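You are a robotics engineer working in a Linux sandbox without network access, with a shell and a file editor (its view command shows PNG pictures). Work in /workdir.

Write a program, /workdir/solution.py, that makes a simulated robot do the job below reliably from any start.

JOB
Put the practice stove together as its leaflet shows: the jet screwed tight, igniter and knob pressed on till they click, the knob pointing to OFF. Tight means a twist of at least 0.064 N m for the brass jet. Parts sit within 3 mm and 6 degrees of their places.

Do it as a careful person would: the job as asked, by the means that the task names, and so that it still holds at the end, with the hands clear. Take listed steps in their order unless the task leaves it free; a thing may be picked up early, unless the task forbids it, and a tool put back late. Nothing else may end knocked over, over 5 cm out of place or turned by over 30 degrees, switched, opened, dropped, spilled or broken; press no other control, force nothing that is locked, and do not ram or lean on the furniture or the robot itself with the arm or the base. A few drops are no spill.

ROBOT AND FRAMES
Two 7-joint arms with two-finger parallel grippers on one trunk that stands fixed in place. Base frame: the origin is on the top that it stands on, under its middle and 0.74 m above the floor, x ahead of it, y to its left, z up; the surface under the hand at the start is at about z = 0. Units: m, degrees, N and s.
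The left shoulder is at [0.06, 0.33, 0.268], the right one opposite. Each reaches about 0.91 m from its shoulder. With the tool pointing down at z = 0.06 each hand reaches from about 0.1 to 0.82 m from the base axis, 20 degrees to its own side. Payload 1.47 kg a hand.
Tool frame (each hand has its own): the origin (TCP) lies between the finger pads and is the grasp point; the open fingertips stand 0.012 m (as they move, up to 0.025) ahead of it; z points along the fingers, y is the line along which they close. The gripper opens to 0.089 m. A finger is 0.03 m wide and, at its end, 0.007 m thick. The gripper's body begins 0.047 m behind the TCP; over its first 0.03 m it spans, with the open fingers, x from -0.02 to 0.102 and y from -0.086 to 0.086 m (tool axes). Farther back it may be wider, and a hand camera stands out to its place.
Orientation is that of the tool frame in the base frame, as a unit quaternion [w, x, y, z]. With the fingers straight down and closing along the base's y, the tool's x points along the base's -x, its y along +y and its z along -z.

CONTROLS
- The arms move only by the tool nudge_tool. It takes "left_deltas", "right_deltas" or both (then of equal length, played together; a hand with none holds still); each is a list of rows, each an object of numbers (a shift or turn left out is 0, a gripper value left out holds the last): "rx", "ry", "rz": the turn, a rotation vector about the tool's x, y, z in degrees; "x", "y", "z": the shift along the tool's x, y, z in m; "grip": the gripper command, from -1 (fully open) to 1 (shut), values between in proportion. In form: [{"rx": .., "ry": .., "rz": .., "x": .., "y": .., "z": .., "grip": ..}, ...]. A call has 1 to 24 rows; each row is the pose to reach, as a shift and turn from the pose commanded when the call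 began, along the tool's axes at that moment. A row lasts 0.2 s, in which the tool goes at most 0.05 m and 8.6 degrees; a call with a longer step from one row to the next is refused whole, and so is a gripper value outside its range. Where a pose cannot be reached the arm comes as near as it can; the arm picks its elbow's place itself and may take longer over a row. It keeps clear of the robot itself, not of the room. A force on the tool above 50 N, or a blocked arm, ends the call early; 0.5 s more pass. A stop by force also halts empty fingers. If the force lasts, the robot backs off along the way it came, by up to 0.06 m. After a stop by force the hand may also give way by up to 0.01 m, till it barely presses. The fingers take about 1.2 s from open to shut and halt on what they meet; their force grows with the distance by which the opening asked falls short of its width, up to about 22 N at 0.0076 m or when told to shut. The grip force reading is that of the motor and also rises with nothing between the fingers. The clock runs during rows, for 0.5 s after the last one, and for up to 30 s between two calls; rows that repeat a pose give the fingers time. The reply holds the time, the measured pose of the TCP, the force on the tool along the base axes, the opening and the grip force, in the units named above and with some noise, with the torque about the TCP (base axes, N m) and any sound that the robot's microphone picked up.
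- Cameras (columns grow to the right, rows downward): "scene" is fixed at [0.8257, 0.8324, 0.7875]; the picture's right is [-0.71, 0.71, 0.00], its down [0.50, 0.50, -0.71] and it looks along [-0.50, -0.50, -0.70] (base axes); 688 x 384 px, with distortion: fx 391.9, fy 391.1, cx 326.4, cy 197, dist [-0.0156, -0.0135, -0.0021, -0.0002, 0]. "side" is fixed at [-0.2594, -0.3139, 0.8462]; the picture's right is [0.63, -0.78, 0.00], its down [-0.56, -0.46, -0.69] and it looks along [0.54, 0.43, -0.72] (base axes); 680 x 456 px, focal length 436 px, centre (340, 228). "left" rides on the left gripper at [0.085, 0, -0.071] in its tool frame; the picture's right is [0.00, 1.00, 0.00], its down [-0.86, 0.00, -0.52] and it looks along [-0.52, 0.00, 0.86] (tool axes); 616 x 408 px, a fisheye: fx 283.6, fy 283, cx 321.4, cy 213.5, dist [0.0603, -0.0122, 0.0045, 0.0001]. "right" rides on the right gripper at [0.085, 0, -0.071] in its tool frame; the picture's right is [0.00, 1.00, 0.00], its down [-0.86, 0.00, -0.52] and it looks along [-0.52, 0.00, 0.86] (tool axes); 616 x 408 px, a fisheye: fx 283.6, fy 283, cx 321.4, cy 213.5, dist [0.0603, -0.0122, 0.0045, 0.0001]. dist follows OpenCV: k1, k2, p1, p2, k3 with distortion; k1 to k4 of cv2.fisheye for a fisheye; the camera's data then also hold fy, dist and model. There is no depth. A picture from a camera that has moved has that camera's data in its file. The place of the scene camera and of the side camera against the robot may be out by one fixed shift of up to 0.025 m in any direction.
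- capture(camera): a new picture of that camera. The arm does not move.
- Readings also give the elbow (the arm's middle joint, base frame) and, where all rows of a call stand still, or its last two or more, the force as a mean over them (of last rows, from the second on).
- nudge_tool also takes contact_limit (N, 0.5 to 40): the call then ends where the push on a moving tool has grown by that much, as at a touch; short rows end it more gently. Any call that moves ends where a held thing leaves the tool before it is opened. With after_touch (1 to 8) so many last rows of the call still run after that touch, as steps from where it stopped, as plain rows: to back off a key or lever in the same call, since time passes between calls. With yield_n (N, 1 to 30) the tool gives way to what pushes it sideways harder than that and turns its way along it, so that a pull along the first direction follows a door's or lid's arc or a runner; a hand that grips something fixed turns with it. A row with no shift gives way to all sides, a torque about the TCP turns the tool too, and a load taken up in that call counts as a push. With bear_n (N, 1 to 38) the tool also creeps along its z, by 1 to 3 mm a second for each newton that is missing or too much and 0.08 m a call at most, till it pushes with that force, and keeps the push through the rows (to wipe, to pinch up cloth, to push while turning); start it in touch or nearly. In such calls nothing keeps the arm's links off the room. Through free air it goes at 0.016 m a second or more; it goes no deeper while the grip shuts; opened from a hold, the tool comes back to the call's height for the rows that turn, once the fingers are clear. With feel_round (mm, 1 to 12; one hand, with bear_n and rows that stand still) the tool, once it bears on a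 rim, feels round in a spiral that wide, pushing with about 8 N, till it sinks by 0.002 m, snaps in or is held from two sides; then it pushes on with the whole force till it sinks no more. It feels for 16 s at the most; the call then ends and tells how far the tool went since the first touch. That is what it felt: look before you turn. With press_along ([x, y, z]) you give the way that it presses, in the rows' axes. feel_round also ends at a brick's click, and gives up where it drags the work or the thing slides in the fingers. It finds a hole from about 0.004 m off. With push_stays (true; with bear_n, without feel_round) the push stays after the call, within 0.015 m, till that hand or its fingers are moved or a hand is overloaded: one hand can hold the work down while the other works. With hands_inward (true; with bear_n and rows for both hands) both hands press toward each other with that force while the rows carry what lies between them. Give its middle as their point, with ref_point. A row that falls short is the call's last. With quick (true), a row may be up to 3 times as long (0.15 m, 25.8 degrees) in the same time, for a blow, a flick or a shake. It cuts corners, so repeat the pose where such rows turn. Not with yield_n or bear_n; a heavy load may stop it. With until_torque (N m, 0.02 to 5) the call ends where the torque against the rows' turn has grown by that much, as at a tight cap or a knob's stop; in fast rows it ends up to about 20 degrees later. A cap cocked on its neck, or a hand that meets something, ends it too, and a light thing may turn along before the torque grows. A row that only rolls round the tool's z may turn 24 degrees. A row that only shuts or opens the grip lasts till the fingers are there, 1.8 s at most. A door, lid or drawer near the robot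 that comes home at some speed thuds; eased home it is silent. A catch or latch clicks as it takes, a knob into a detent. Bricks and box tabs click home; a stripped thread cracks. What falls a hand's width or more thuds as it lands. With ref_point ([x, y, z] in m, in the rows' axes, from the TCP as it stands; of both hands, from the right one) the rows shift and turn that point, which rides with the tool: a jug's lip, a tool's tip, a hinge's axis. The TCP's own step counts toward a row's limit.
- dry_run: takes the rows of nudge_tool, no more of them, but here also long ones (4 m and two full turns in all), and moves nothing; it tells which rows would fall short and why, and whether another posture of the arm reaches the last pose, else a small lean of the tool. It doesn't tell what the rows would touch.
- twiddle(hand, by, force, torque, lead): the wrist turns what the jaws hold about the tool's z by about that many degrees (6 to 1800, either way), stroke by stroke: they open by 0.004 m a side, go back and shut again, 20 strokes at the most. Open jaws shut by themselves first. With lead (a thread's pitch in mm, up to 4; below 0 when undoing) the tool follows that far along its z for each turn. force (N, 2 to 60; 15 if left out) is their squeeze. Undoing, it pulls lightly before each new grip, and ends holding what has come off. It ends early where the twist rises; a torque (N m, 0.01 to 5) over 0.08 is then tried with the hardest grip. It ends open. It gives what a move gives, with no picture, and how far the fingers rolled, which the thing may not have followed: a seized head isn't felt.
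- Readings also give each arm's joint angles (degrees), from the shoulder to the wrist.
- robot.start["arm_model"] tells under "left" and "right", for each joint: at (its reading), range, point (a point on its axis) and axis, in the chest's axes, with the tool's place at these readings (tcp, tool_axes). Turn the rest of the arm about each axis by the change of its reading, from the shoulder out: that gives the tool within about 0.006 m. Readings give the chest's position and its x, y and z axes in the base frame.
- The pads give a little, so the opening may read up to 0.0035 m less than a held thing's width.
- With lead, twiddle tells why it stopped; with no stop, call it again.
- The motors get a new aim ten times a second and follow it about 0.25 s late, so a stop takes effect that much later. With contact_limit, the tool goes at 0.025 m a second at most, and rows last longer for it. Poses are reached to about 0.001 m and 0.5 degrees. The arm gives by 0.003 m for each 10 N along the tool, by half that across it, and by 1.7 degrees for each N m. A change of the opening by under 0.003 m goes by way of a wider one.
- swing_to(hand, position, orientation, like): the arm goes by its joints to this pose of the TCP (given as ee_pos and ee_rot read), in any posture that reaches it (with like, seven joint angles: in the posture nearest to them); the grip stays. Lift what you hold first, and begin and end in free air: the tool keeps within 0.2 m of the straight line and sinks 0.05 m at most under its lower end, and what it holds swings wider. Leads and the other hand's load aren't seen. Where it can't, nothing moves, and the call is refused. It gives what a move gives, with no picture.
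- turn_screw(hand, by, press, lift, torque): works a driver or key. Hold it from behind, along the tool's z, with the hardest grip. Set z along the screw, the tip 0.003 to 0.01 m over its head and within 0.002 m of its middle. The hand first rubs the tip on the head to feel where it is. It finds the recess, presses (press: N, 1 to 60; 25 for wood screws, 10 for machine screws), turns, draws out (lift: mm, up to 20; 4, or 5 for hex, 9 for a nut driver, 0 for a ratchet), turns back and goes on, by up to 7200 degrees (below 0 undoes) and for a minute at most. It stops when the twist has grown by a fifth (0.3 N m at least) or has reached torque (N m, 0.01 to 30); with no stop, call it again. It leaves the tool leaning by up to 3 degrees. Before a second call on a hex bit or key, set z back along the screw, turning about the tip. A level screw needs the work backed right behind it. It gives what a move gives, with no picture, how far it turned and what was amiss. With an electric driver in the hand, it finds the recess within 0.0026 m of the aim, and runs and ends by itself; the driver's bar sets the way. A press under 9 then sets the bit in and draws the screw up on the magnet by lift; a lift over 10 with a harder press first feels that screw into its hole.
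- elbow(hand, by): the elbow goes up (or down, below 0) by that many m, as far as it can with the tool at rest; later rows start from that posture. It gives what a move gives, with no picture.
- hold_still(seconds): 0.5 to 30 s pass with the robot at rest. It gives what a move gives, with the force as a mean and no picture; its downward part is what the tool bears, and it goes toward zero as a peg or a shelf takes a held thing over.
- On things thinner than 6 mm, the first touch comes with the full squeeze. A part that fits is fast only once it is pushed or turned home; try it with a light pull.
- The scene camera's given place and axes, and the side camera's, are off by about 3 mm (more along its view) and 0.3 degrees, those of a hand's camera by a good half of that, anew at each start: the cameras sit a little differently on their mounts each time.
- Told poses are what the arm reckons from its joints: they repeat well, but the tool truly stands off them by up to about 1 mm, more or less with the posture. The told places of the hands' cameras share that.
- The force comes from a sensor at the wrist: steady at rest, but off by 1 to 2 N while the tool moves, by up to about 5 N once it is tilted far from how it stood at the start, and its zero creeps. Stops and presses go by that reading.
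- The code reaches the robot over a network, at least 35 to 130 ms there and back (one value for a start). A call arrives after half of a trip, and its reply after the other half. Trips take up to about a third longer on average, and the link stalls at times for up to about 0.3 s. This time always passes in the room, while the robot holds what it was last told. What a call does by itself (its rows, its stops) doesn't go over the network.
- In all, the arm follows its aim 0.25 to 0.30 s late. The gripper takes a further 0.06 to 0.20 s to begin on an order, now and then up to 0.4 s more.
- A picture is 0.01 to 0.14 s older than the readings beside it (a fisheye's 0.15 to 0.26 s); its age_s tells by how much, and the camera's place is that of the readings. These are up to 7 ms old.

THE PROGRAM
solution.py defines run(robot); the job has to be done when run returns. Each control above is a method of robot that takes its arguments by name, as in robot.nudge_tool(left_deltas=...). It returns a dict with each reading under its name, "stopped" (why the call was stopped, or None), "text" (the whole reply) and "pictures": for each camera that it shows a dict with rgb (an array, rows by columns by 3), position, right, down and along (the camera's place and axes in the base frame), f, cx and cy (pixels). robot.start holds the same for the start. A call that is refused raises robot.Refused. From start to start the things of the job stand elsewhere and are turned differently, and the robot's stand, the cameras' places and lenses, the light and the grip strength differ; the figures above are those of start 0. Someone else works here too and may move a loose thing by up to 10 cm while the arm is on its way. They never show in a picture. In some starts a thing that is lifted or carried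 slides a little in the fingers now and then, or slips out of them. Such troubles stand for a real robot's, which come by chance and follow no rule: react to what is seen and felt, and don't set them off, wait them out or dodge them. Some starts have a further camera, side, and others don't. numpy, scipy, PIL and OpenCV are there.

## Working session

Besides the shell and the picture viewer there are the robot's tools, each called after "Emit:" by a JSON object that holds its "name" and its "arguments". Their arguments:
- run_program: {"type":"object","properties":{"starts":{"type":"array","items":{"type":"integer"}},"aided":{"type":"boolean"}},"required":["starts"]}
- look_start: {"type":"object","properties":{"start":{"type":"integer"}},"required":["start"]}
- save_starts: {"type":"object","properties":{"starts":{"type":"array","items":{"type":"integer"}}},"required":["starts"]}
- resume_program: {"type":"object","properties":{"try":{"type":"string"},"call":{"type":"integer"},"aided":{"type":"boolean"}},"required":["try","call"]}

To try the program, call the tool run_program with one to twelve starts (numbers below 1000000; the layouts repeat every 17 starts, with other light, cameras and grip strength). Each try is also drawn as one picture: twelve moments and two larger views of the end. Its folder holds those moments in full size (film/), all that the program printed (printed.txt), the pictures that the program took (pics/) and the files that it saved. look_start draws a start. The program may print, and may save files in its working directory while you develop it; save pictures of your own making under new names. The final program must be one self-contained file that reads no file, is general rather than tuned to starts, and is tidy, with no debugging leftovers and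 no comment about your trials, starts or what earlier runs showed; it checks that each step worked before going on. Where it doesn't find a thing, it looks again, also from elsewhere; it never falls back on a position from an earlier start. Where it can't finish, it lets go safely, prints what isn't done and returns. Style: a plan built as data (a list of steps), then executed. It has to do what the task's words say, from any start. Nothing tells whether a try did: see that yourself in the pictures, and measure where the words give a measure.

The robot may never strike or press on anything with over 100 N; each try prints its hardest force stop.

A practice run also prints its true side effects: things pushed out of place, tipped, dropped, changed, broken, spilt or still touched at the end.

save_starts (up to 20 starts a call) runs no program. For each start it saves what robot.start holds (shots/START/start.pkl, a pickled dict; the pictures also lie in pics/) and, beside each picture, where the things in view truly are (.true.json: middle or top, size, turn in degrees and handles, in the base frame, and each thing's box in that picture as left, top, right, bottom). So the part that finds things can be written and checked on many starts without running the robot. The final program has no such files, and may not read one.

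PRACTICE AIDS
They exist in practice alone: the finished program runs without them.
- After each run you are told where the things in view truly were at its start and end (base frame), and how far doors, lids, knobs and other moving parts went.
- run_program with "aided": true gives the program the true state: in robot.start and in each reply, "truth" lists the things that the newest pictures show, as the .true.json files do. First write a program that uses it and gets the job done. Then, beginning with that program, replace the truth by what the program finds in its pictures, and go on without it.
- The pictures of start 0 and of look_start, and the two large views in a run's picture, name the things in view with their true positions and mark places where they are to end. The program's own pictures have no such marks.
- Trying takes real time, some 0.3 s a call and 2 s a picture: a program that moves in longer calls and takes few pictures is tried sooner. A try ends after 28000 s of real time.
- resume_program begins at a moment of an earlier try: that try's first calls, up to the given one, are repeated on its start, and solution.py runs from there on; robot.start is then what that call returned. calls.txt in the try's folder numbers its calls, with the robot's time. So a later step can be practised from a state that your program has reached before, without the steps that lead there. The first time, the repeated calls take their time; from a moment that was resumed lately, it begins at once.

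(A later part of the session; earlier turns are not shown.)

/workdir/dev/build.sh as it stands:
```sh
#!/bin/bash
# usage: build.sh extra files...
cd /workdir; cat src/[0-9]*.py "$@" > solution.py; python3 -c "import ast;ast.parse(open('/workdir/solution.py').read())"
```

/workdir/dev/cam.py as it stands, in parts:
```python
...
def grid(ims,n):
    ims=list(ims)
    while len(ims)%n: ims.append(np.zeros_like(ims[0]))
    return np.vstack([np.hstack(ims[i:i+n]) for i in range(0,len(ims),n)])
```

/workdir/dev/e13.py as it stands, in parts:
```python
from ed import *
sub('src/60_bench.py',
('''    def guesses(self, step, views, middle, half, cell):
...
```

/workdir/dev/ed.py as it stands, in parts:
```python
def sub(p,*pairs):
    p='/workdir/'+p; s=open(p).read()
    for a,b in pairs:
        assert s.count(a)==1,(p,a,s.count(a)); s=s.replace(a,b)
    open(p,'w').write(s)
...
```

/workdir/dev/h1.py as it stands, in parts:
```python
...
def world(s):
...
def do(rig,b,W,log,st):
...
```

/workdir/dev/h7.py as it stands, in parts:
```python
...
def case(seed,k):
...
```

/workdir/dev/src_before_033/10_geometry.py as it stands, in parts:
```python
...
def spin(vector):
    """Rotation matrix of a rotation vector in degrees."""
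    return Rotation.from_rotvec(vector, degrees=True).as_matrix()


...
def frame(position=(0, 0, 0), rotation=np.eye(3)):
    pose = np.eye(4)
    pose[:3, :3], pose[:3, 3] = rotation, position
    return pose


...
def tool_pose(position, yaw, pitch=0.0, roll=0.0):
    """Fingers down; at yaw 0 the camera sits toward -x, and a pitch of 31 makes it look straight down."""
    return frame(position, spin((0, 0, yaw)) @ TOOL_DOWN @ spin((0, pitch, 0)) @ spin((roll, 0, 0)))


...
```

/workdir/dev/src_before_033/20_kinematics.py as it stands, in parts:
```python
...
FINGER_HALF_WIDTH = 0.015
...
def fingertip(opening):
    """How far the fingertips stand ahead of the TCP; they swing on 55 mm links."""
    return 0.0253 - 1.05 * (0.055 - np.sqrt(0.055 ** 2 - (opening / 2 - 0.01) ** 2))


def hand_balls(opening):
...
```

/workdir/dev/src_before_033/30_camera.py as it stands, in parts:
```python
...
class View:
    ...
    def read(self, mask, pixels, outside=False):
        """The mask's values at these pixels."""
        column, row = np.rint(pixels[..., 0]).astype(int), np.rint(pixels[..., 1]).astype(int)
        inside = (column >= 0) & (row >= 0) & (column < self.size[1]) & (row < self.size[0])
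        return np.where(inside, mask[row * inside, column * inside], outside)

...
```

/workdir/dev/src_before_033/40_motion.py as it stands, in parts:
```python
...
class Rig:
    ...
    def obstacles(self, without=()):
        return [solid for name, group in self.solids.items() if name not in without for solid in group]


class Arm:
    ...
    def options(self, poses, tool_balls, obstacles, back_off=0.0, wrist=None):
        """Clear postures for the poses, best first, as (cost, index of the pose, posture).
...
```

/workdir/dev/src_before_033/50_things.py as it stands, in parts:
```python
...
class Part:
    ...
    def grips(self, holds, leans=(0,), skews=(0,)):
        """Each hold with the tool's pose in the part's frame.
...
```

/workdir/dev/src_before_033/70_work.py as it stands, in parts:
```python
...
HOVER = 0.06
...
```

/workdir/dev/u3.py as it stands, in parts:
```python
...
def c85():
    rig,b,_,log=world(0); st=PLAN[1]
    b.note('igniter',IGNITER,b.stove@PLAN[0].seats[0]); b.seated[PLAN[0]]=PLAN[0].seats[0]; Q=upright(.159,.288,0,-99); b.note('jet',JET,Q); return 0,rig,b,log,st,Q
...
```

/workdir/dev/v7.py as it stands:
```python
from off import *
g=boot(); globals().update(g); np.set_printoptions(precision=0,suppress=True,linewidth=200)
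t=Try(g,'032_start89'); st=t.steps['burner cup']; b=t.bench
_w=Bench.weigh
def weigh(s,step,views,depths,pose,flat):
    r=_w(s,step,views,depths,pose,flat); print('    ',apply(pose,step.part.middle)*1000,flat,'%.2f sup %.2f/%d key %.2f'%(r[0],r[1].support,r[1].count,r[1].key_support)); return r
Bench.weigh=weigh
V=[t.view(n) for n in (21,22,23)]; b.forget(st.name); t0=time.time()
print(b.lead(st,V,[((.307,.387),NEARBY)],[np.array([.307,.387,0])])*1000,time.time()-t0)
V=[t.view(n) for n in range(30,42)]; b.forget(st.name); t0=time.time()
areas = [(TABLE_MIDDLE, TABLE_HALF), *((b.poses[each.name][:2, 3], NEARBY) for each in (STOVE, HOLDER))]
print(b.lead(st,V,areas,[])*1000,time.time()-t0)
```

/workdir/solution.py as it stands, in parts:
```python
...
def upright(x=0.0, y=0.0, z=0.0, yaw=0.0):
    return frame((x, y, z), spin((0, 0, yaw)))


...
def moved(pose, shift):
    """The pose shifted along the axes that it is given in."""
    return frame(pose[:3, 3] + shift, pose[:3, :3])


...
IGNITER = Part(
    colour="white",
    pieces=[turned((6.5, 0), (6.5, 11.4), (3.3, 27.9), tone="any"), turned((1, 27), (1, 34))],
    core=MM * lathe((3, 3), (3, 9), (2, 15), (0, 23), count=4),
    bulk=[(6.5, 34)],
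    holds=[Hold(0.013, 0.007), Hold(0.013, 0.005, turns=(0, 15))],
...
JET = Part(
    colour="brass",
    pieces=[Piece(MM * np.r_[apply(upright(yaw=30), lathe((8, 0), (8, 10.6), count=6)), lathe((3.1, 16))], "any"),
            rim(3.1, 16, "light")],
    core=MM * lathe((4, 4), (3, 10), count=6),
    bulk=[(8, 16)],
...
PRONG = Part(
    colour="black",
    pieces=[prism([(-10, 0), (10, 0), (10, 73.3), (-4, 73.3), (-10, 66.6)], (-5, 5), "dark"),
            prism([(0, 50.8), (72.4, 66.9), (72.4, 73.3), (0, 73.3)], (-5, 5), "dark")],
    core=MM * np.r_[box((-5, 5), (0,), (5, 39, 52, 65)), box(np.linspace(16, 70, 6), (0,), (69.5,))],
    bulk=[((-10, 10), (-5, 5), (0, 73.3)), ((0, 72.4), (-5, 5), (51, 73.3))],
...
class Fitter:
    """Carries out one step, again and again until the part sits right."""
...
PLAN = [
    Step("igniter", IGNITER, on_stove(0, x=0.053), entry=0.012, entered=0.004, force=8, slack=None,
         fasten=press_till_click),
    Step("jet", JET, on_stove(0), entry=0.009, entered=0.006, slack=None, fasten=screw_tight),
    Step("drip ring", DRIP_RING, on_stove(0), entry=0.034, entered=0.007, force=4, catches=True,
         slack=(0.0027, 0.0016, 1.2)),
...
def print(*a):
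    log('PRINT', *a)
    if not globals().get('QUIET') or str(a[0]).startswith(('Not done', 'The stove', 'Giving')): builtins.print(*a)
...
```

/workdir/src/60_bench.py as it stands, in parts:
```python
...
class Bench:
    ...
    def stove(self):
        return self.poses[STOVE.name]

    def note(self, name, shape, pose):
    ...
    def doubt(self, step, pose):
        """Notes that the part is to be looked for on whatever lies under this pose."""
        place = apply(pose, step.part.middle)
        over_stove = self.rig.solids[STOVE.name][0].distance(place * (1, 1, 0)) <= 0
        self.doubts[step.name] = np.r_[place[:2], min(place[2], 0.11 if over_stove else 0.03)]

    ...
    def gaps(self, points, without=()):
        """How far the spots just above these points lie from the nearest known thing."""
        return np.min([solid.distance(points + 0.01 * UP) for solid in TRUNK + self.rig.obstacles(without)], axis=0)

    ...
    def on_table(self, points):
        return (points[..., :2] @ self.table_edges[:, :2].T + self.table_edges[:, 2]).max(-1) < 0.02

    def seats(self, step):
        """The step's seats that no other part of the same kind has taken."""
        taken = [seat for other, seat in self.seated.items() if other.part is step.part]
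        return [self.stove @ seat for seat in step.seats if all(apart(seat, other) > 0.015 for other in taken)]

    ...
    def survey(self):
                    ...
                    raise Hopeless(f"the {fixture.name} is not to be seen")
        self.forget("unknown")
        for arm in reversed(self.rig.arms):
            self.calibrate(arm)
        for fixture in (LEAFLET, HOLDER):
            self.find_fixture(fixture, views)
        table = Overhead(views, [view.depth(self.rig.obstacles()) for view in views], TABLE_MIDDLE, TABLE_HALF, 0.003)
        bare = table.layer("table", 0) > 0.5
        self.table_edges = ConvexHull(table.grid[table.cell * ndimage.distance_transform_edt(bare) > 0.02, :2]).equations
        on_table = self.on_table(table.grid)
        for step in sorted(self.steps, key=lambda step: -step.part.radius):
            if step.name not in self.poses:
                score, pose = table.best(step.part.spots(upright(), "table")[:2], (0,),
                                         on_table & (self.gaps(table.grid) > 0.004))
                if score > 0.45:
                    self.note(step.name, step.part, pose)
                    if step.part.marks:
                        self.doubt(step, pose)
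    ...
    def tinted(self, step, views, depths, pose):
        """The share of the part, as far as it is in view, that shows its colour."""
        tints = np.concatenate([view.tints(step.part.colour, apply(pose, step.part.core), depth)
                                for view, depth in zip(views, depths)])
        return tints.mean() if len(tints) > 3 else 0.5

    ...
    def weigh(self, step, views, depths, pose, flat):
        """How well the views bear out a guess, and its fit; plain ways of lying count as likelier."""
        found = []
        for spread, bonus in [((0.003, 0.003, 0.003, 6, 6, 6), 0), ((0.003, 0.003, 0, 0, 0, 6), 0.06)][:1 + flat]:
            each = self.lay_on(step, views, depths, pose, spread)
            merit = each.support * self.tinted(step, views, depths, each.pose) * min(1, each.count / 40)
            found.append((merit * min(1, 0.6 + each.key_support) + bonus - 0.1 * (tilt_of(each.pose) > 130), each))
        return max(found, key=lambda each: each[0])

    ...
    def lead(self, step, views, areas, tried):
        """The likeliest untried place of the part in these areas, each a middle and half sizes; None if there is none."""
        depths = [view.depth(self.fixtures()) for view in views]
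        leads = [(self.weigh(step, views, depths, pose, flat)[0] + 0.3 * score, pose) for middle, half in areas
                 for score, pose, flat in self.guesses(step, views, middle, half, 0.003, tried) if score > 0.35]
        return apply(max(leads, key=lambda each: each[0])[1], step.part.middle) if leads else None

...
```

```bash
cd /workdir/dev; python3 - <<'E'
from ed import *
sub('src/60_bench.py',
("""            merit = each.support * self.tinted(step, views, depths, each.pose) * min(1, each.count / 40)
""","""            in_view = min(1, each.count / (10 + 2500 * step.part.radius))
            merit = each.support * self.tinted(step, views, depths, each.pose) * in_view
"""),
('''        """The likeliest untried place of the part in these areas, each a middle and half sizes; None if there is none."""
''','''        """The part's likeliest untried place in these areas, each a middle and half sizes; None if there is none."""
'''),
("""        self.table_edges = ConvexHull(table.grid[table.cell * ndimage.distance_transform_edt(bare) > 0.02, :2]).equations
""","""        wide = table.cell * ndimage.distance_transform_edt(bare) > 0.02
        self.table_edges = ConvexHull(table.grid[wide, :2]).equations
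"""))
E
cat > x_move.py <<'E'


# ---- development only: pretends that parts were noted 7-10 cm off
QUIET = True
MOVES = dict(rng=None, done=set())
_perform2 = Fitter.perform
def perform(self):
    b, step = self.bench, self.step
    if MOVES['rng'] is None: MOVES['rng'] = np.random.default_rng(int(abs(b.stove[0, 3]) * 1e7))
    rng = MOVES['rng']
    if step.part is not PRONG and step.name in b.poses and step.name not in MOVES['done']:
        MOVES['done'].add(step.name)
        for _ in range(200):
            a, d = rng.uniform(0, 6.28), rng.uniform(.05, .1)
            P = moved(b.poses[step.name], (d * np.cos(a), d * np.sin(a), 0)); p = P[:3, 3]
            if (b.gaps(p[None], [step.name])[0] > step.part.radius + .015 and b.on_table(p) and p[0] > .05
                    and min(norm(p[:2] - x.chain.shoulder[:2]) for x in self.rig.arms) > .16):
                log('  INJECTED move', step.name, b.poses[step.name][:2, 3] * 1000, '->', p[:2] * 1000)
                b.note(step.name, step.part, P)
                if step.name in b.doubts: b.doubt(step, P)
                break
    return _perform2(self)
Fitter.perform = perform
E
cd /workdir; dev/build.sh; awk 'length>120{print FILENAME": "FNR": "length}' solution.py; python3 -m pyflakes solution.py 2>&1 | head; cd dev; export OMP_NUM_THREADS=1; (timeout 500 python3 v7.py > /tmp/v7.txt 2>&1 &) ; timeout 300 python3 - <<'E'
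import sys
sys.argv=['x']
from h7 import *
rig,b,_,log=world(0); st=PLAN[1]
b.note('igniter',IGNITER,b.stove@PLAN[0].seats[0]); b.seated[PLAN[0]]=PLAN[0].seats[0]; Q=upright(.159,.288,0,-99); b.note('jet',JET,Q)
t0=time.time()
try: print(do(rig,b,None,log,st))
except Trouble as e: print('**',e)
print(time.time()-t0)
E
cat /tmp/v7.txt
```

```text
python3.13: No module named pyflakes
** neither hand can get at it as it seems to lie
13.006562948226929
```

```bash
cd /workdir/dev; export OMP_NUM_THREADS=1; cat > w1.py <<'E'
import sys
from h7 import *
rig,b,_,log=world(0); st=PLAN[1]
b.note('igniter',IGNITER,b.stove@PLAN[0].seats[0]); b.seated[PLAN[0]]=PLAN[0].seats[0]; Q=upright(.159,.288,0,-99); b.note('jet',JET,Q)
print({k:v[:2,3]*1000 for k,v in b.poses.items()})
part=JET; obstacles=rig.obstacles([st.name])
for skews in ((0,),(-1,1)):
  for leans in ((0,), (-8, 8, -15, 15), (-22, 22, -30, 30), (-38, 38, -45, 45)):
    G=part.grips(part.holds[1:],leans,skews)
    for spare in (0.014,0.005):
        print(skews,leans,spare,len(G),[len({i for _,i,_ in arm.options([Q@g_ for _,g_ in G],hand_balls(.015+spare),obstacles,HOVER)}) for arm in rig.arms])
E
timeout 500 python3 w1.py; cat /tmp/v7.txt; timeout 300 python3 u3.py 2>&1 | head -1
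```

```text
{'stove': array([320., 229.]), 'leaflet': array([481., 269.]), 'prong holder': array([ 380., -134.]), 'igniter': array([373., 229.]), 'jet': array([159., 288.]), 'drip ring': array([550., 650.]), 'burner cup': array([240., 419.]), 'flame ring': array([290., 647.]), 'flame ring cover': array([ 119., -126.]), 'crown': array([229., -73.]), 'crown cap': array([ 268., -251.]), 'pan prong 1': array([ 357., -210.]), 'pan prong 2': array([ 355., -160.]), 'pan prong 3': array([ 353., -110.]), 'pan prong 4': array([351., -60.]), 'knob': array([115., 215.])}
(0,) (0,) 0.014 24 [0, 0]
(0,) (0,) 0.005 24 [0, 0]
(0,) (-8, 8, -15, 15) 0.014 96 [0, 0]
(0,) (-8, 8, -15, 15) 0.005 96 [0, 0]
(0,) (-22, 22, -30, 30) 0.014 96 [0, 0]
(0,) (-22, 22, -30, 30) 0.005 96 [0, 0]
(0,) (-38, 38, -45, 45) 0.014 96 [0, 0]
(0,) (-38, 38, -45, 45) 0.005 96 [0, 0]
(-1, 1) (0,) 0.014 48 [0, 0]
(-1, 1) (0,) 0.005 48 [0, 0]
(-1, 1) (-8, 8, -15, 15) 0.014 192 [0, 0]
(-1, 1) (-8, 8, -15, 15) 0.005 192 [0, 0]
(-1, 1) (-22, 22, -30, 30) 0.014 192 [0, 0]
(-1, 1) (-22, 22, -30, 30) 0.005 192 [0, 0]
(-1, 1) (-38, 38, -45, 45) 0.014 192 [0, 0]
(-1, 1) (-38, 38, -45, 45) 0.005 192 [0, 0]
     [449. 554.  51.] False -0.04 sup 0.60/30 key 0.06
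     [476. 569.  29.] False 0.18 sup 0.36/225 key 0.45
     [488. 527.  46.] False -0.03 sup 0.42/26 key 0.42
     [480. 553.  38.] False 0.26 sup 0.41/208 key 0.39
     [495. 563.  25.] False 0.30 sup 0.41/211 key 0.82
     [483. 544.  41.] False 0.19 sup 0.36/236 key 0.24
     [459. 543.  54.] False 0.10 sup 0.59/59 key 0.60
     [442. 551.  55.] False -0.09 sup 0.25/8 key 0.40
     [361. 225.  88.] True 0.25 sup 0.20/379 key 0.40
     [318. 305.  18.] True 0.92 sup 0.86/1008 key 0.70
[318. 305.  18.] 2.884370803833008
     [317. 143.  88.] True 0.30 sup 0.24/695 key 0.38
     [318. 307.  18.] True 0.98 sup 0.92/737 key 0.92
     [319. 145.  88.] True 0.29 sup 0.24/695 key 0.37
     [533. -49.  35.] False 0.42 sup 0.46/390 key 0.40
     [528. -56.  46.] False 0.35 sup 0.41/218 key 0.33
     [528. -43.  51.] False 0.45 sup 0.49/199 key 0.59
     [326. 313.  12.] False 0.10 sup 0.25/139 key 0.25
     [331. 304.  10.] False -0.03 sup 0.25/52 key 0.26
     [533.   6.  50.] False 0.31 sup 0.61/76 key 0.61
     [532.  32.  45.] False 0.33 sup 0.33/443 key 0.40
     [317. 309.  18.] True 0.98 sup 0.92/737 key 0.92
     [ 617. -105.   36.] False 0.07 sup 0.52/21 key 0.65
     [ 589. -101.   46.] False 0.17 sup 0.32/101 key 0.18
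     [396. -47.  85.] False 0.24 sup 0.26/475 key 0.40
     [ 596. -102.   51.] False 0.15 sup 0.45/58 key 0.26
     [369. -50.  84.] False 0.24 sup 0.24/484 key 0.40
     [586. -87.  24.] False 0.08 sup 0.20/59 key 0.40
     [594. -95.  45.] False 0.17 sup 0.39/70 key 0.32
     [ 731. -343.   49.] False 0.15 sup 0.32/76 key 0.32
[318. 307.  18.] 19.870012521743774
85 jet base [0, 0] side12 [0, 0] side20 [1, 0] margin [0, 0] rests [0, 0] alone [0, 0] lean60 [0, 0] back30 [0, 0]
```

```bash
cd /workdir/dev; export OMP_NUM_THREADS=1; (timeout 550 python3 h7.py 1:61 2:31 2:54 > /tmp/a.txt 2>&1 &); timeout 550 python3 h1.py 0 1 2 3 4 5 6 7 8 9 10 11 12 13 14 15 16; cat /tmp/a.txt
```

```text
0 33s l5/6 |lF[lean 0 from [165. 201.]]33/13 l0/6 |l12/8 |l[lean 15 from [240. 419.]]12/1 l0/4 |l0/6 |l0/6 |l0/4 |l1/7 |l6/7 |r6/9 |l1/4 |l5/4 |lF[lean 0 from [115. 215.]]14/7 r1/3 
1 82s r5/5 |l[lean 30 from [ -4. 238.]]16/12 r1/6 |l0/7 |lF[lean 0 from [207. 353.]]23/11 l0/6 |l0/11 |rF5/6 |rF[lean 0 from [  23. -204.]]10/3 rF19/11 |r[lean 30 from [ 135. -405.]]10/7 r5/6 |r0/7 |r1/5 |l8/8 |l[lean 15 from [ 388. -195.]]8/7 |l0/3 
2 35s l[lean 30 from [138. 399.]]10/3 l5/7 |lF[lean 15 from [130. 237.]]14/8 l5/9 |l12/9 |r1/5 |l0/6 |r1/5 |r0/8 |r1/7 |r0/6 |r0/4 |r5/6 |l2/6 |l[lean 60 from [  90. -231.]]20/9 rF6/9 
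3 24s l5/3 |r[lean 0 from [481. 124.]]15/7 r1/7 |l0/6 |r0/6 |l0/8 |r1/5 |r0/3 |r0/9 |r0/6 |r0/4 |r5/6 |l1/5 |rF[lean 0 from [ 193. -307.]]10/4 l0/3 
4 29s lF[lean 15 from [164. 271.]]10/5 l5/4 |l[lean 30 from [139. 414.]]10/3 l5/7 |l0/6 |l0/4 |l0/8 |l1/4 |rF9/8 |r1/6 |r0/6 |r0/4 |r5/6 |l5/8 |l[lean 0 from [  57. -126.]]7/1 l1/7 
5 31s lF2/9 |r[lean 8 from [ 96. 143.]]7/1 r5/6 |l0/6 |r5/6 |l0/8 |l1/4 |r0/3 |r1/7 |r0/6 |r0/4 |r5/6 |l1/5 |l[lean 0 from [124.  12.]]14/4 l0/4 
6 39s l5/3 |l[lean 0 from [471. 143.]]21/5 l1/3 |l0/4 |r1/5 |l0/7 |r1/6 |l[lean 8 from [  97. -149.]]15/6 l1/4 |l[lean 15 from [ 187. -220.]]7/3 l1/7 |r0/6 |r0/4 |r5/6 |l0/6 |l0/2 
7 27s lF7/6 |r5/4 |l0/6 |r1/4 |l0/8 |l[lean 15 from [   9. -188.]]31/11 l1/5 |r1/6 |l0/4 |r0/6 |r0/5 |r5/8 |r0/3 |l0/6 
8 23s r0/3 |l[lean 8 from [120. -15.]]21/8 l5/5 |l12/5 |r1/5 |l0/8 |r1/5 |r0/6 |rF8/6 |r5/5 |r0/6 |r5/8 |l3/7 |rF1/8 
9 17s r0/4 |lF7/11 |l5/5 |r0/6 |l0/4 |l0/4 |r1/4 |l0/6 |r0/6 |r0/4 |r5/6 |l0/7 |l0/3 
10 22s r5/5 |l5/4 |l0/6 |r1/4 |l0/7 |r0/6 |r5/7 |r0/5 |r1/6 |r0/5 |r5/8 |r0/4 |l0/4 
11 38s l5/3 |r[lean 8 from [129. 152.]]10/6 r5/5 |l7/7 |lF[lean 0 from [ 69. 506.]]21/6 l1/5 |l0/4 |l1/4 |r2/6 |l0/4 |r0/5 |r5/7 |r0/3 |l3/6 |l[lean 15 from [109.  39.]]11/3 l0/4 
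12 16s r0/4 |r5/4 |l1/7 |r0/4 |l0/6 |r0/4 |l0/3 |rF6/6 |r0/5 |r1/6 |r5/8 |r0/4 |r1/4 
13 31s l[lean 30 from [148. 392.]]10/3 l5/8 |l[lean 15 from [233. 410.]]11/3 l5/6 |l5/5 |l0/4 |l0/6 |r1/5 |l0/4 |l12/8 |r0/6 |r0/4 |r5/6 |l0/6 |rF1/11 
14 18s l1/4 |l5/4 |l1/7 |r0/4 |lF6/6 |r0/4 |l2/5 |rF0/6 |r1/6 |r0/4 |r5/8 |r0/3 |r12/4 
15 19s l5/5 |l5/4 |l0/6 |r1/5 |l0/7 |l2/5 |rF1/9 |l1/7 |r0/6 |r5/7 |r0/4 |l0/7 |l0/2 
16 37s r[lean 22 from [105.  14.]]15/5 r5/7 |l5/3 |l0/4 |r1/3 |l2/4 |r0/6 |l5/5 |l[lean 8 from [  79. -140.]]15/8 l2/6 |r0/6 |r0/4 |r5/8 |r0/3 |l0/3 
1:61 1 jet [-49. 314.] near stove 173 base 110 ** neither hand can get at it as it seems to lie 32s
2:31 1 jet [-29. 297.] near stove 148 base 95 ** neither hand can get at it as it seems to lie 38s
2:54 8 igniter [86. 36.] near jet 53 base 295 ** neither hand can get at it as it seems to lie 6s
```

```bash
cd /workdir; dev/build.sh dev/x_debug.py dev/x_move.py; cd dev; export OMP_NUM_THREADS=1; timeout 550 python3 u3.py; head -c 1500 u4.py; echo; head -c 1500 u5.py; echo; head -c 1500 u6.py
```

```text
85 jet base [0, 0] side12 [0, 0] side20 [1, 0] margin [0, 0] rests [0, 0] alone [0, 0] lean60 [0, 0] back30 [0, 0]
1:61 jet base [0, 0] side12 [0, 0] side20 [0, 0] margin [0, 0] rests [0, 0] alone [0, 0] lean60 [0, 0] back30 [0, 0]
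2:31 jet base [0, 0] side12 [0, 0] side20 [0, 0] margin [0, 0] rests [0, 0] alone [0, 0] lean60 [0, 0] back30 [0, 0]
2:54 igniter base [0, 0] side12 [0, 0] side20 [0, 0] margin [1, 0] rests [0, 0] alone [0, 0] lean60 [0, 0] back30 [0, 0]
from h7 import *
src=open('u3.py').read(); exec(src[src.index('def c85'):src.index('def count')])
rng=np.random.default_rng(0)
for name,c in (('85',c85()),('1:61',case(1,61)),('2:31',case(2,31)),('2:54',case(2,54))):
    s,rig,b,log,st,Q=c; ob=rig.obstacles([st.name]); balls=hand_balls(0.02)
    N=30000; par=np.c_[rng.uniform(0,360,N),rng.uniform(-50,85,N),rng.uniform(-45,45,N)]
    P=np.array([tool_pose(Q[:3,3]+UP*(0.004+0.013*abs(np.sin(np.radians(p)))+0.015*abs(np.sin(np.radians(r)))),y,p,r)@frame((0,0,-fingertip(.015))) for y,p,r in par])
    C=np.einsum('nab,kb->nka',P[:,:3,:3],balls[:,:3])+P[:,None,:3,3]
    gap=np.min([C[...,2]-balls[:,3]+0.003,*(so.distance(C)-balls[:,3] for so in ob),*(so.distance(C)-balls[:,3]-0.012 for so in TRUNK),
        *(Solid.drum(upright(*a.chain.shoulder[:2]),0.05,0.3).distance(C)-balls[:,3]-0.016 for a in rig.arms)],axis=0).min(1)
    ok=np.flatnonzero(gap>0.002)[:1500]; print(name,'hand free',(gap>0.002).mean())
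    for arm in rig.arms:
        q0,i0=arm.chain.postures_for(P[ok],twists=(0,-25,25,-55,55))
        idx=np.repeat(np.arange(len(ok)),20); seeds=rng.uniform(*arm.chain.limits.T,(len(idx),7)); q,good=arm.chain.solve(P[ok][idx],seeds,rounds=40)
        for what,qq,ii in (('usual',q0,i0),('random',q[good],idx[good])):
            if not len(qq): print('  ',arm.name,what,'no ik'); continue
            cl=np.concatenate([arm.clearance(qq[k:k+500],balls,ob,arm.other.rest) for k in range(0,len(qq),500)]); sel=cl>0.002
            print(
from off import *
import cv2
g=boot(); globals().update(g)
rows=[]
for run,ns,name in (('023_start63',(80,81,82),'brass flame ring'),('023_start63',(139,140,141),'brass crown'),('023_start67',(79,80,81),'crown cap'),('023_start58',(148,149,150),'crown cap')):
    t=Try(g,run); ims=[]
    key={'brass flame ring':'flame-ring','brass crown':'crown','crown cap':'crown-cap'}[name]
    up=[x for r in ('023_start56','023_start57','023_start59','023_start64','023_start65','019_start35') for x in [(r,k) for k in Try(g,r).tags(key+'_close_in')]]
    ups=[]
    for r,k in up:
        v=Try(g,r).view(k); T=[x for x in v.r['truth'] if x['name']==name]
        if T and T[0]['tilt']<3 and len(ups)<3: ups.append(v)
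    for v in [t.view(n) for n in ns]+ups:
        T=[x for x in v.r['truth'] if x['name']==name][0]; c=v.pixels(apply(inv(v.pose),T['centre'])); s=int(max(T['size'])*1.5*283/norm(v.pose[:3,3]-T['centre']))
        im=cv2.resize(cv2.getRectSubPix(np.ascontiguousarray(v.raw[:,:,::-1]),(s,s),tuple(map(float,c))),(300,300),interpolation=cv2.INTER_CUBIC)
        im=cv2.convertScaleAbs(im,alpha=2.2 if 'cap' in name else 1.3); cv2.putText(im,'%s %d'%(v.tag[:3],T['tilt']),(3,14),0,.5,(0,255,255),1); ims.append(im)
    while len(ims)<6: ims.append(ims[0]*0)
    rows.append(np.hstack(ims))
cv2.imwrite('/workdir/v/a.png',np.vstack(rows))

from off import *
g=boot(); globals().update(g); np.set_printoptions(precision=2,suppress=True,linewidth=200)
for run,ns,name,part,base,rs in (('023_start63',(80,81,82),'brass flame ring',FLAME_RING,[under_rim(45.8,6)],np.arange(28,38,.5)),('023_start63',(83,84,85),'brass flame ring',FLAME_RING,[under_rim(45.8,6)],np.arange(28,38,.5)),
        ('023_start63',(139,140,141),'brass crown',CROWN,[CROWN.pieces[0],under_rim(19.8,0)],np.arange(11,18,.5)),('023_start67',(79,80,81),'crown cap',CAP,CAP.pieces[:1],np.arange(8,14,.5)),('023_start58',(148,149,150),'crown cap',CAP,CAP.pieces[:1],np.arange(8,14,.5))):
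    t=Try(g,run); V=[t.view(n) for n in ns]; D=[v.depth(t.bench.fixtures()) for v in V]
    T=[x for x in V[0].r['truth'] if x['name']==name][0]
    P=frame(T['centre'],spin((180,0,0)))@frame(-part.middle); f=fit(V,D,base,P,(.002,.002,.002,3,3,0))
    print(name,T['size'],'%.2f'%f.support,(apply(f.pose,part.middle)-T['centre'])*1000,tilt_of(f.pose))
    print('   ',' '.join('%.1f:%.2f'%(r,fit(V,D,[under_rim(r,0)],f.pose,(0,0,0,0,0,0),2).support) for r in rs))
    if part is FLAME_RING: print('   outer',' '.join('%.1f:%.2f'%(z,fit(V,D,[under_rim(45.8,z),under_rim(34,0),under_rim(30.2,0)],P,(.002,.002,.0005,1,1,0),4).support) for z in np.arange(3,9,.5)))
```

Emit:
{"name": "run_program", "arguments": {"starts": [84,88], "aided": true}}

```text
start 84: the program ran to its end; ended at 1434 s after 862 calls; force stops 0; side effects: none; picture: runs/033_start84/film.png
truly, at the start (base frame, m): drip ring middle [0.463, 0.41, 0.007], turned 79.0 degrees; burner cup middle [0.241, 0.251, 0.018], turned 18.0 degrees; brass flame ring middle [0.207, 0.438, 0.009], turned 59.0 degrees; flame ring cover middle [0.309, -0.41, 0.006], turned 88.0 degrees; brass crown middle [0.225, -0.272, 0.011], turned -163.0 degrees; crown cap middle [0.079, -0.14, 0.007], turned -147.0 degrees; pan prong middle [0.515, -0.258, 0.044], turned 171.0 degrees; pan prong middle [0.507, -0.308, 0.044], turned 171.0 degrees; pan prong middle [0.5, -0.357, 0.044], turned 171.0 degrees; pan prong middle [0.492, -0.406, 0.044], turned 171.0 degrees; brass jet middle [0.166, -0.103, 0.008], turned 15.0 degrees; spark igniter middle [0.105, 0.014, 0.017], turned -71.0 degrees; stove knob middle [0.302, -0.287, 0.014], turned -171.0 degrees; stove leaflet middle [0.625, 0.002, 0.133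], turned -88.0 degrees; practice stove middle [0.32, -0.026, 0.047], turned -90.0 degrees; prong holder middle [0.497, -0.331, 0.018], turned -99.0 degrees
truly, at the end (base frame, m): drip ring middle [0.321, 0.03, 0.077], turned 18.0 degrees; burner cup middle [0.327, 0.03, 0.088], turned -90.0 degrees; brass flame ring middle [0.32, 0.029, 0.097], turned -59.0 degrees; flame ring cover middle [0.32, 0.03, 0.106], turned 149.0 degrees; brass crown middle [0.32, 0.03, 0.11], turned -172.0 degrees; crown cap middle [0.32, 0.03, 0.122], turned -89.0 degrees; pan prong middle [0.377, 0.087, 0.107], turned 45.0 degrees; pan prong middle [0.264, 0.087, 0.106], turned 135.0 degrees; pan prong middle [0.377, -0.027, 0.107], turned -45.0 degrees; pan prong middle [0.263, -0.027, 0.106], turned -135.0 degrees; spark igniter middle [0.373, 0.03, 0.087], turned -24.0 degrees; stove knob middle [0.32, -0.12, 0.086], turned -91.0 degrees; prong holder middle [0.496, -0.331, 0.018], turned -99.0 degrees
The stove is put together.

start 88: the program ran to its end; ended at 1298 s after 789 calls; force stops 0; side effects: none; picture: runs/033_start88/film.png
truly, at the start (base frame, m): drip ring middle [0.479, 0.491, 0.007], turned 105.0 degrees; burner cup middle [0.288, 0.356, 0.018], turned -28.0 degrees; brass flame ring middle [0.161, 0.531, 0.009], turned 155.0 degrees; flame ring cover middle [0.316, -0.237, 0.006], turned -1.0 degrees; brass crown middle [0.48, -0.078, 0.011], turned -76.0 degrees; crown cap middle [0.429, -0.431, 0.007], turned -51.0 degrees; pan prong middle [0.476, -0.17, 0.044], turned 180.0 degrees; pan prong middle [0.476, -0.22, 0.044], turned 180.0 degrees; pan prong middle [0.476, -0.27, 0.044], turned 180.0 degrees; pan prong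 middle [0.476, -0.32, 0.044], turned 180.0 degrees; brass jet middle [0.481, 0.124, 0.008], turned 38.0 degrees; spark igniter middle [0.443, 0.341, 0.017], turned 157.0 degrees; stove knob middle [0.193, -0.307, 0.014], turned -161.0 degrees; practice stove middle [0.32, 0.074, 0.047], turned -90.0 degrees; stove leaflet middle [0.629, 0.1, 0.133], turned -90.0 degrees; prong holder middle [0.47, -0.245, 0.018], turned -90.0 degrees
truly, at the end (base frame, m): drip ring middle [0.321, 0.126, 0.077], turned 106.0 degrees; burner cup middle [0.328, 0.126, 0.088], turned -90.0 degrees; brass flame ring middle [0.321, 0.126, 0.097], turned 8.0 degrees; flame ring cover middle [0.322, 0.127, 0.106], turned 59.0 degrees; brass crown middle [0.321, 0.126, 0.11], turned -70.0 degrees; crown cap middle [0.321, 0.127, 0.122], turned -7.0 degrees; pan prong middle [0.377, 0.183, 0.106], turned 45.0 degrees; pan prong middle [0.264, 0.183, 0.106], turned 135.0 degrees; pan prong middle [0.377, 0.069, 0.106], turned -45.0 degrees; pan prong middle [0.264, 0.07, 0.106], turned -135.0 degrees; brass jet middle [0.321, 0.126, 0.078], turned 60.0 degrees; stove knob middle [0.32, -0.024, 0.086], turned -90.0 degrees; prong holder middle [0.468, -0.245, 0.018], turned -90.0 degrees
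The stove is put together.
```

```bash
cd /workdir; for r in runs/033*; do echo == $r; grep -E "INJECTED|PRINT|DROP at|RECOGNISE|LEAD|insert False|SITS False|REFUSED|pop|Traceback|Error|slow|end, real" $r/log.txt | cut -c1-170; done
```

```text
== runs/033_start84
[62 88s]   INJECTED move igniter [105.  16.] -> [127.7  77.1]
[71 118s] PRINT igniter: it is not where it was
[88 146s]  RECOGNISE 018_igniter_close_in 3 [127.7  77.1  17. ] True 0.42/106 max 0.93 | truth-est [-0.  -1.7  0. ] tilt 0 vs 0.0
[134 219s]  RECOGNISE 024_igniter_close_in 3 [390. 220.  17.] True 0.90/103 max 0.90 | truth-est [ 0.9 -0.1 -0.9] tilt 0 vs 1.2
[159 257s]   INJECTED move jet [ 165. -101.] -> [ 172.9 -169.4]
[164 267s] PRINT jet: it is not where it was
[185 303s]  RECOGNISE 031_jet_close_in 3 [ 172.9 -169.4    8. ] False none [([0.166, -0.103, 0.008], 0)]
[185 303s]  LEAD 031_jet_close_in [ 165.9 -101.4    8. ] [([0.166, -0.103, 0.008], 0)]
[200 330s]  RECOGNISE 034_jet_close_in 3 [ 165.9 -101.4    8. ] True 0.67/160 max 0.78 | truth-est [ 0.1 -1.6  0. ] tilt 0 vs 0.0
[235 464s]   INJECTED move drip ring [462. 412.] -> [454.1 475.5]
[240 472s] PRINT drip ring: it is not where it was
[251 491s]  RECOGNISE 041_drip-ring_close_in 3 [454.1 475.5   6.6] True 0.78/2067 max 0.79 | truth-est [ 0.6 -0.2  0.4] tilt 0 vs 0.0
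[284 548s]   INJECTED move burner cup [243. 247.] -> [298.  269.1]
[294 562s]  RECOGNISE 049_burner-cup_close_in 3 [305.  269.1  17.8] True 0.14/77 max 0.91 | truth-est [ 0.5 -1.2  0.2] tilt 0 vs 0.0
[328 620s]   INJECTED move flame ring [207. 439.] -> [254.8 403.1]
[335 630s] PRINT flame ring: it is not where it was
[350 649s]  RECOGNISE 058_flame-ring_close_in 3 [254.8 403.1   8.6] True 0.92/721 max 0.94 | truth-est [ 0.  -1.   0.4] tilt 0 vs 0.0
[386 703s]   INJECTED move flame ring cover [ 309. -410.] -> [ 252.5 -406.7]
[392 715s] PRINT flame ring cover: it is not where it was
[411 737s]  RECOGNISE 067_flame-ring-cover_close_in 3 [ 252.5 -406.7    4.9] True 0.96/732 max 0.96 | truth-est [-1.2 -0.5  0.2] tilt 0 vs 0.3
[443 783s]   INJECTED move crown [ 225. -272.] -> [ 225.8 -205.1]
[452 798s] PRINT crown: it is not where it was
[471 822s]  RECOGNISE 076_crown_close_in 3 [ 225.8 -205.1   11. ] False 0.36/402 max 0.37 [([0.225, -0.272, 0.011], 0)]
[471 822s]  LEAD 076_crown_close_in [ 223.2 -273.    10.2] [([0.225, -0.272, 0.011], 0)]
[486 850s]  RECOGNISE 079_crown_close_in 3 [ 223.2 -273.    10.2] True 0.81/583 max 0.81 | truth-est [-0.4 -1.3  0.7] tilt 0 vs 0.3
[521 906s]   INJECTED move crown cap [  78. -140.] -> [ 85.8 -44.6]
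[526 916s] PRINT crown cap: it is not where it was
[543 941s]  RECOGNISE 088_crown-cap_close_in 3 [ 85.8 -44.6   6.5] False 0.14/149 max 0.18 [([0.079, -0.14, 0.007], 0)]
[543 941s]  LEAD 088_crown-cap_close_in [  78.8 -138.6    6.5] [([0.079, -0.14, 0.007], 0)]
[570 985s]  RECOGNISE 091_crown-cap_close_in 3 [  78.8 -138.6    6.5] True 0.97/231 max 0.97 | truth-est [-0.1 -1.   0.5] tilt 0 vs 0.0
[620 1065s]  RECOGNISE 097_crown-cap_close_in 3 [ 120.  -140.     6.5] True 1.00/230 max 1.00 | truth-est [-0.2 -1.5  0.5] tilt 0 vs 0.0
[805 1350s]   INJECTED move knob [ 303. -284.] -> [ 257.  -338.3]
[823 1373s]  RECOGNISE 129_knob_close_in 3 [ 257.  -338.3   13.4] True 0.79/325 max 0.79 | truth-est [-1.2 -1.1  0.6] tilt 0 vs 0.0
[862 1434s] PRINT The stove is put together.
[862 1434s] end, real 1481 cpu 166 MB 392
== runs/033_start88
[64 86s]   INJECTED move igniter [444. 340.] -> [368.3 281.4]
[73 116s] PRINT igniter: it is not where it was
[88 139s]  RECOGNISE 018_igniter_close_in 3 [368.3 281.4  17. ] True 0.40/78 max 0.51 | truth-est [112.4 108.8 -54.8] tilt 0 vs 87.8
[98 160s] PRINT igniter: the fingers did not close on it
[111 178s]  RECOGNISE 022_igniter_close_in 3 [330.6 232.2  71.8] False 0.26/132 max 0.38 [([0.443, 0.341, 0.017], 0)]
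[111 178s]  LEAD 022_igniter_close_in [443.6 342.2  17. ] [([0.443, 0.341, 0.017], 0)]
[120 197s]  RECOGNISE 025_igniter_close_in 3 [443.6 342.2  17. ] True 0.52/97 max 0.95 | truth-est [-0.4  0.3 -0.8] tilt 0 vs 0.9
[154 246s]   INJECTED move jet [480. 124.] -> [461.3  70.6]
[159 259s] PRINT jet: it is not where it was
[171 276s]  RECOGNISE 032_jet_close_in 3 [461.3  70.6   8. ] True 0.43/169 max 0.87 | truth-est [0.1 1.  0. ] tilt 0 vs 0.0
[201 398s]   INJECTED move drip ring [480. 490.] -> [443.6 414.3]
[205 404s] PRINT drip ring: it is not where it was
[216 419s]  RECOGNISE 039_drip-ring_close_in 3 [443.6 414.3   6.6] False 0.86/1975 max 0.86 [([0.479, 0.491, 0.007], 0)]
[216 419s]  LEAD 039_drip-ring_close_in [478.6 491.3   6.6] [([0.479, 0.491, 0.007], 0)]
[225 442s]  RECOGNISE 042_drip-ring_close_in 3 [478.6 491.3   6.6] True 0.82/2130 max 0.83 | truth-est [-0.   0.7  0.4] tilt 0 vs 0.0
[257 495s]   INJECTED move burner cup [285. 349.] -> [336.8 392.2]
[266 509s]  RECOGNISE 050_burner-cup_close_in 3 [343.7 392.2  17.8] True 0.23/90 max 0.95 | truth-est [0.4 0.1 1. ] tilt 0 vs 0.1
[301 560s]   INJECTED move flame ring [162. 532.] -> [139.3 627.2]
[308 571s] PRINT flame ring: it is not where it was
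[319 585s]  RECOGNISE 059_flame-ring_close_in 3 [139.3 627.2   8.6] False 0.28/409 max 0.94 [([0.161, 0.531, 0.009], 0)]
[319 585s]  LEAD 059_flame-ring_close_in [162.3 530.2   8.6] [([0.161, 0.531, 0.009], 0)]
[328 603s]  RECOGNISE 062_flame-ring_close_in 3 [162.3 530.2   8.6] True 0.95/760 max 0.95 | truth-est [-0.3  0.1  0.4] tilt 0 vs 0.0
[362 648s]   INJECTED move flame ring cover [ 315. -236.] -> [ 300.7 -183.5]
[367 655s] PRINT flame ring cover: it is not where it was
[381 678s]  RECOGNISE 071_flame-ring-cover_close_in 3 [ 300.7 -183.5    4.9] True 0.97/687 max 0.98 | truth-est [ 0.8  0.  -0.2] tilt 0 vs 0.4
[412 721s]   INJECTED move crown [480. -77.] -> [471.2  -5.8]
[420 736s] PRINT crown: it is not where it was
[435 762s]  RECOGNISE 080_crown_close_in 3 [471.2  -5.8  11. ] False 0.16/392 max 0.29 [([0.48, -0.078, 0.011], 0)]
[435 762s]  LEAD 080_crown_close_in [480.1 -80.3   9.5] [([0.48, -0.078, 0.011], 0)]
[446 781s]  RECOGNISE 083_crown_close_in 3 [480.1 -80.3   9.5] True 0.92/579 max 0.92 | truth-est [0.1 0.3 0.5] tilt 0 vs 0.6
[475 825s]   INJECTED move crown cap [ 429. -431.] -> [ 367.8 -444. ]
[480 833s] PRINT crown cap: it is not where it was
[491 848s]  RECOGNISE 092_crown-cap_close_in 3 [ 367.8 -444.     6.5] True 0.19/315 max 1.00 | truth-est [ 0.9 -0.6  0.3] tilt 0 vs 0.9
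[669 1114s]   INJECTED move knob [ 195. -305.] -> [ 201.7 -230.4]
[687 1145s]  RECOGNISE 124_knob_close_in 3 [ 201.7 -230.4   13.4] False 0.24/286 max 0.24 [([0.193, -0.307, 0.014], 0)]
[687 1145s]  LEAD 124_knob_close_in [ 194.5 -309.9   12.3] [([0.193, -0.307, 0.014], 0)]
[702 1167s]  RECOGNISE 127_knob_close_in 3 [ 194.5 -309.9   12.3] True 0.34/210 max 0.79 | truth-est [0.4 0.8 0.6] tilt 0 vs 0.0
[712 1186s] PRINT knob: the fingers did not get down to it
[753 1244s]  RECOGNISE 134_knob_close_in 3 [ 390.  -440.    13.4] True 0.31/252 max 0.79 | truth-est [ 0.3 -0.1  0.6] tilt 0 vs 0.0
[789 1298s] PRINT The stove is put together.
[789 1298s] end, real 1369 cpu 170 MB 391
```

```bash
cd /workdir/dev; export OMP_NUM_THREADS=1; cat u4.py | tail -5; timeout 560 python3 u4.py
```

```text
            if not len(qq): print('  ',arm.name,what,'no ik'); continue
            cl=np.concatenate([arm.clearance(qq[k:k+500],balls,ob,arm.other.rest) for k in range(0,len(qq),500)]); sel=cl>0.002
            print('  ',arm.name,what,len(qq),'clear',len(set(ii[sel])),'best %.0f'%(cl.max()*1000))
            o=np.flatnonzero(sel); o=o[np.argsort(np.abs(par[ok][ii[o],2]))][:3]
            for j in o: print('       ypr',par[ok][ii[j]],'q',qq[j],'%.0f'%(cl[j]*1000))
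85 hand free 0.0134
   left usual 4349 clear 182 best 12
       ypr [178. -10.  11.] q [  13.    4.   25.  159.  170.  -32. -136.] 4
       ypr [178. -10.  11.] q [ -15.    6.   55.  160.  165.  -33. -130.] 4
       ypr [178. -10.  11.] q [ -15.    6.   55.  160.  165.  -33. -130.] 4
   left random 2252 clear 173 best 12
       ypr [186.  -7.  11.] q [ 155.   -4. -116.  161.  168.  -31. -125.] 4
       ypr [186.  -7.  11.] q [ 167.   -3. -129.  161.  170.  -31. -127.] 4
       ypr [187.  -2.  14.] q [143.  -9. -90. 164. 153. -33. -94.] 2
   right usual 5050 clear 152 best 12
       ypr [ 92. -44.  15.] q [  55.   36.   25.  113. -135.   19.  -66.] 2
       ypr [ 92. -44.  15.] q [  28.   51.   55.  118. -131.   35.  -89.] 2
       ypr [103. -36.  16.] q [ 84.  35.   0. 126.  14. -20. 152.] 2
   right random 3220 clear 147 best 12
       ypr [103. -36.  16.] q [  52.   38.   26.  110. -120.   10.  -94.] 2
       ypr [103. -36.  16.] q [ 100.   38.  -26.  124.  -30.  -22. -160.] 2
       ypr [103. -36.  16.] q [  63.   36.   13.  108. -124.    5.  -84.] 2
1:61 hand free 0.33673333333333333
   left usual 13982 clear 0 best -11
   left random 9092 clear 0 best -11
   right usual 7791 clear 0 best -11
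   right random 6912 clear 0 best -11
2:31 hand free 0.2556333333333333
   left usual 14033 clear 0 best -25
   left random 9374 clear 0 best -25
   right usual 10123 clear 0 best -25
   right random 8196 clear 0 best -25
2:54 hand free 0.028633333333333334
   left usual 3361 clear 182 best 13
       ypr [264. -38.  -1.] q [ 84. -12.   0. 171. 159.  18.  10.] 4
       ypr [264. -38.  -1.] q [ 84. -12.   0. 171. 159.  18.  10.] 4
       ypr [264. -38.  -1.] q [105. -12. -25. 170. 164.  16.  -0.] 4
   left random 1993 clear 177 best 13
       ypr [264. -38.  -1.] q [-131.   16. -137.  173.  151.   22.   30.] 4
       ypr [264. -38.  -1.] q [-115.   13. -156.  172.  155.   19.   20.] 4
       ypr [261. -38.  -4.] q [-148.   35. -102.  177.  145.   33.   59.] 5
   right usual 5916 clear 88 best 13
       ypr [334.  16.  10.] q [ 32.  45.  55. 113. 155. -46. 123.] 4
       ypr [334.  16.  10.] q [ 21.  14.  55. 145.  12.  34. -89.] 4
       ypr [334.  16.  10.] q [ 133.   15.  -55.  142.   45.   45. -114.] 4
   right random 5802 clear 88 best 13
       ypr [334.  16.  10.] q [ -80.   -9.  158.  144.   35.   39. -106.] 4
       ypr [334.  16.  10.] q [  62.    8.   15.  144.   27.   37. -101.] 4
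       ypr [334.  16.  10.] q [ 34.  11.  43. 145.  19.  35. -95.] 4
```

```bash
cd /workdir/dev; export OMP_NUM_THREADS=1; cat > w2.py <<'E'
import sys
from h7 import *
src=open('u3.py').read(); exec(src[src.index('def c85'):src.index('def count')])
def grips(part,hold,leans,skews,turns):
    G=[]
    for lean,skew in itertools.product(leans,skews):
        aside=np.clip(lean/15,-1,1)*hold.aside
        lift=np.abs(np.sin(np.radians((lean,skew))))@(FINGER_HALF_WIDTH-abs(aside),hold.width/2+.0025)
        L=upright(z=-lift)@frame(rotation=spin((0,lean,0))@spin((skew,0,0)))@frame((aside,0,-fingertip(hold.width)))
        G+=[tool_pose((0,0,hold.tips),t,0)@L for t in turns]
    return G
for name,c in (('85',c85()),('2:54',case(2,54))):
    s,rig,b,log,st,Q=c; ob=rig.obstacles([st.name]); hold=st.part.holds[-1]
    for sk in (0,13,20,27):
      for step in (15,5):
        G=grips(st.part,hold,(0,-8,8,-15,15,-22,22,-30,30,-38,38,-45,45),{-sk,sk},range(0,360,step))
        print(name,sk,step,{back:[len({i for _,i,_ in arm.options([Q@x for x in G],hand_balls(hold.width+.005),ob,back)}) for arm in rig.arms] for back in (0,.03,.06)},flush=True)
E
timeout 560 python3 w2.py
```

```text
85 0 15 {0: [0, 0], 0.03: [0, 0], 0.06: [0, 0]}
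85 0 5 {0: [0, 0], 0.03: [0, 0], 0.06: [0, 0]}
85 13 15 {0: [0, 0], 0.03: [0, 0], 0.06: [0, 0]}
85 13 5 {0: [0, 0], 0.03: [0, 0], 0.06: [0, 0]}
85 20 15 {0: [3, 1], 0.03: [3, 0], 0.06: [2, 0]}
85 20 5 {0: [9, 2], 0.03: [9, 0], 0.06: [7, 0]}
85 27 15 {0: [7, 4], 0.03: [7, 2], 0.06: [7, 0]}
85 27 5 {0: [15, 11], 0.03: [15, 2], 0.06: [15, 0]}
2:54 0 15 {0: [0, 0], 0.03: [0, 0], 0.06: [0, 0]}
2:54 0 5 {0: [0, 0], 0.03: [0, 0], 0.06: [0, 0]}
2:54 13 15 {0: [0, 0], 0.03: [0, 0], 0.06: [0, 0]}
2:54 13 5 {0: [0, 0], 0.03: [0, 0], 0.06: [0, 0]}
2:54 20 15 {0: [0, 0], 0.03: [0, 0], 0.06: [0, 0]}
2:54 20 5 {0: [0, 0], 0.03: [0, 0], 0.06: [0, 0]}
2:54 27 15 {0: [4, 4], 0.03: [4, 3], 0.06: [4, 3]}
2:54 27 5 {0: [13, 12], 0.03: [12, 11], 0.06: [12, 11]}
```

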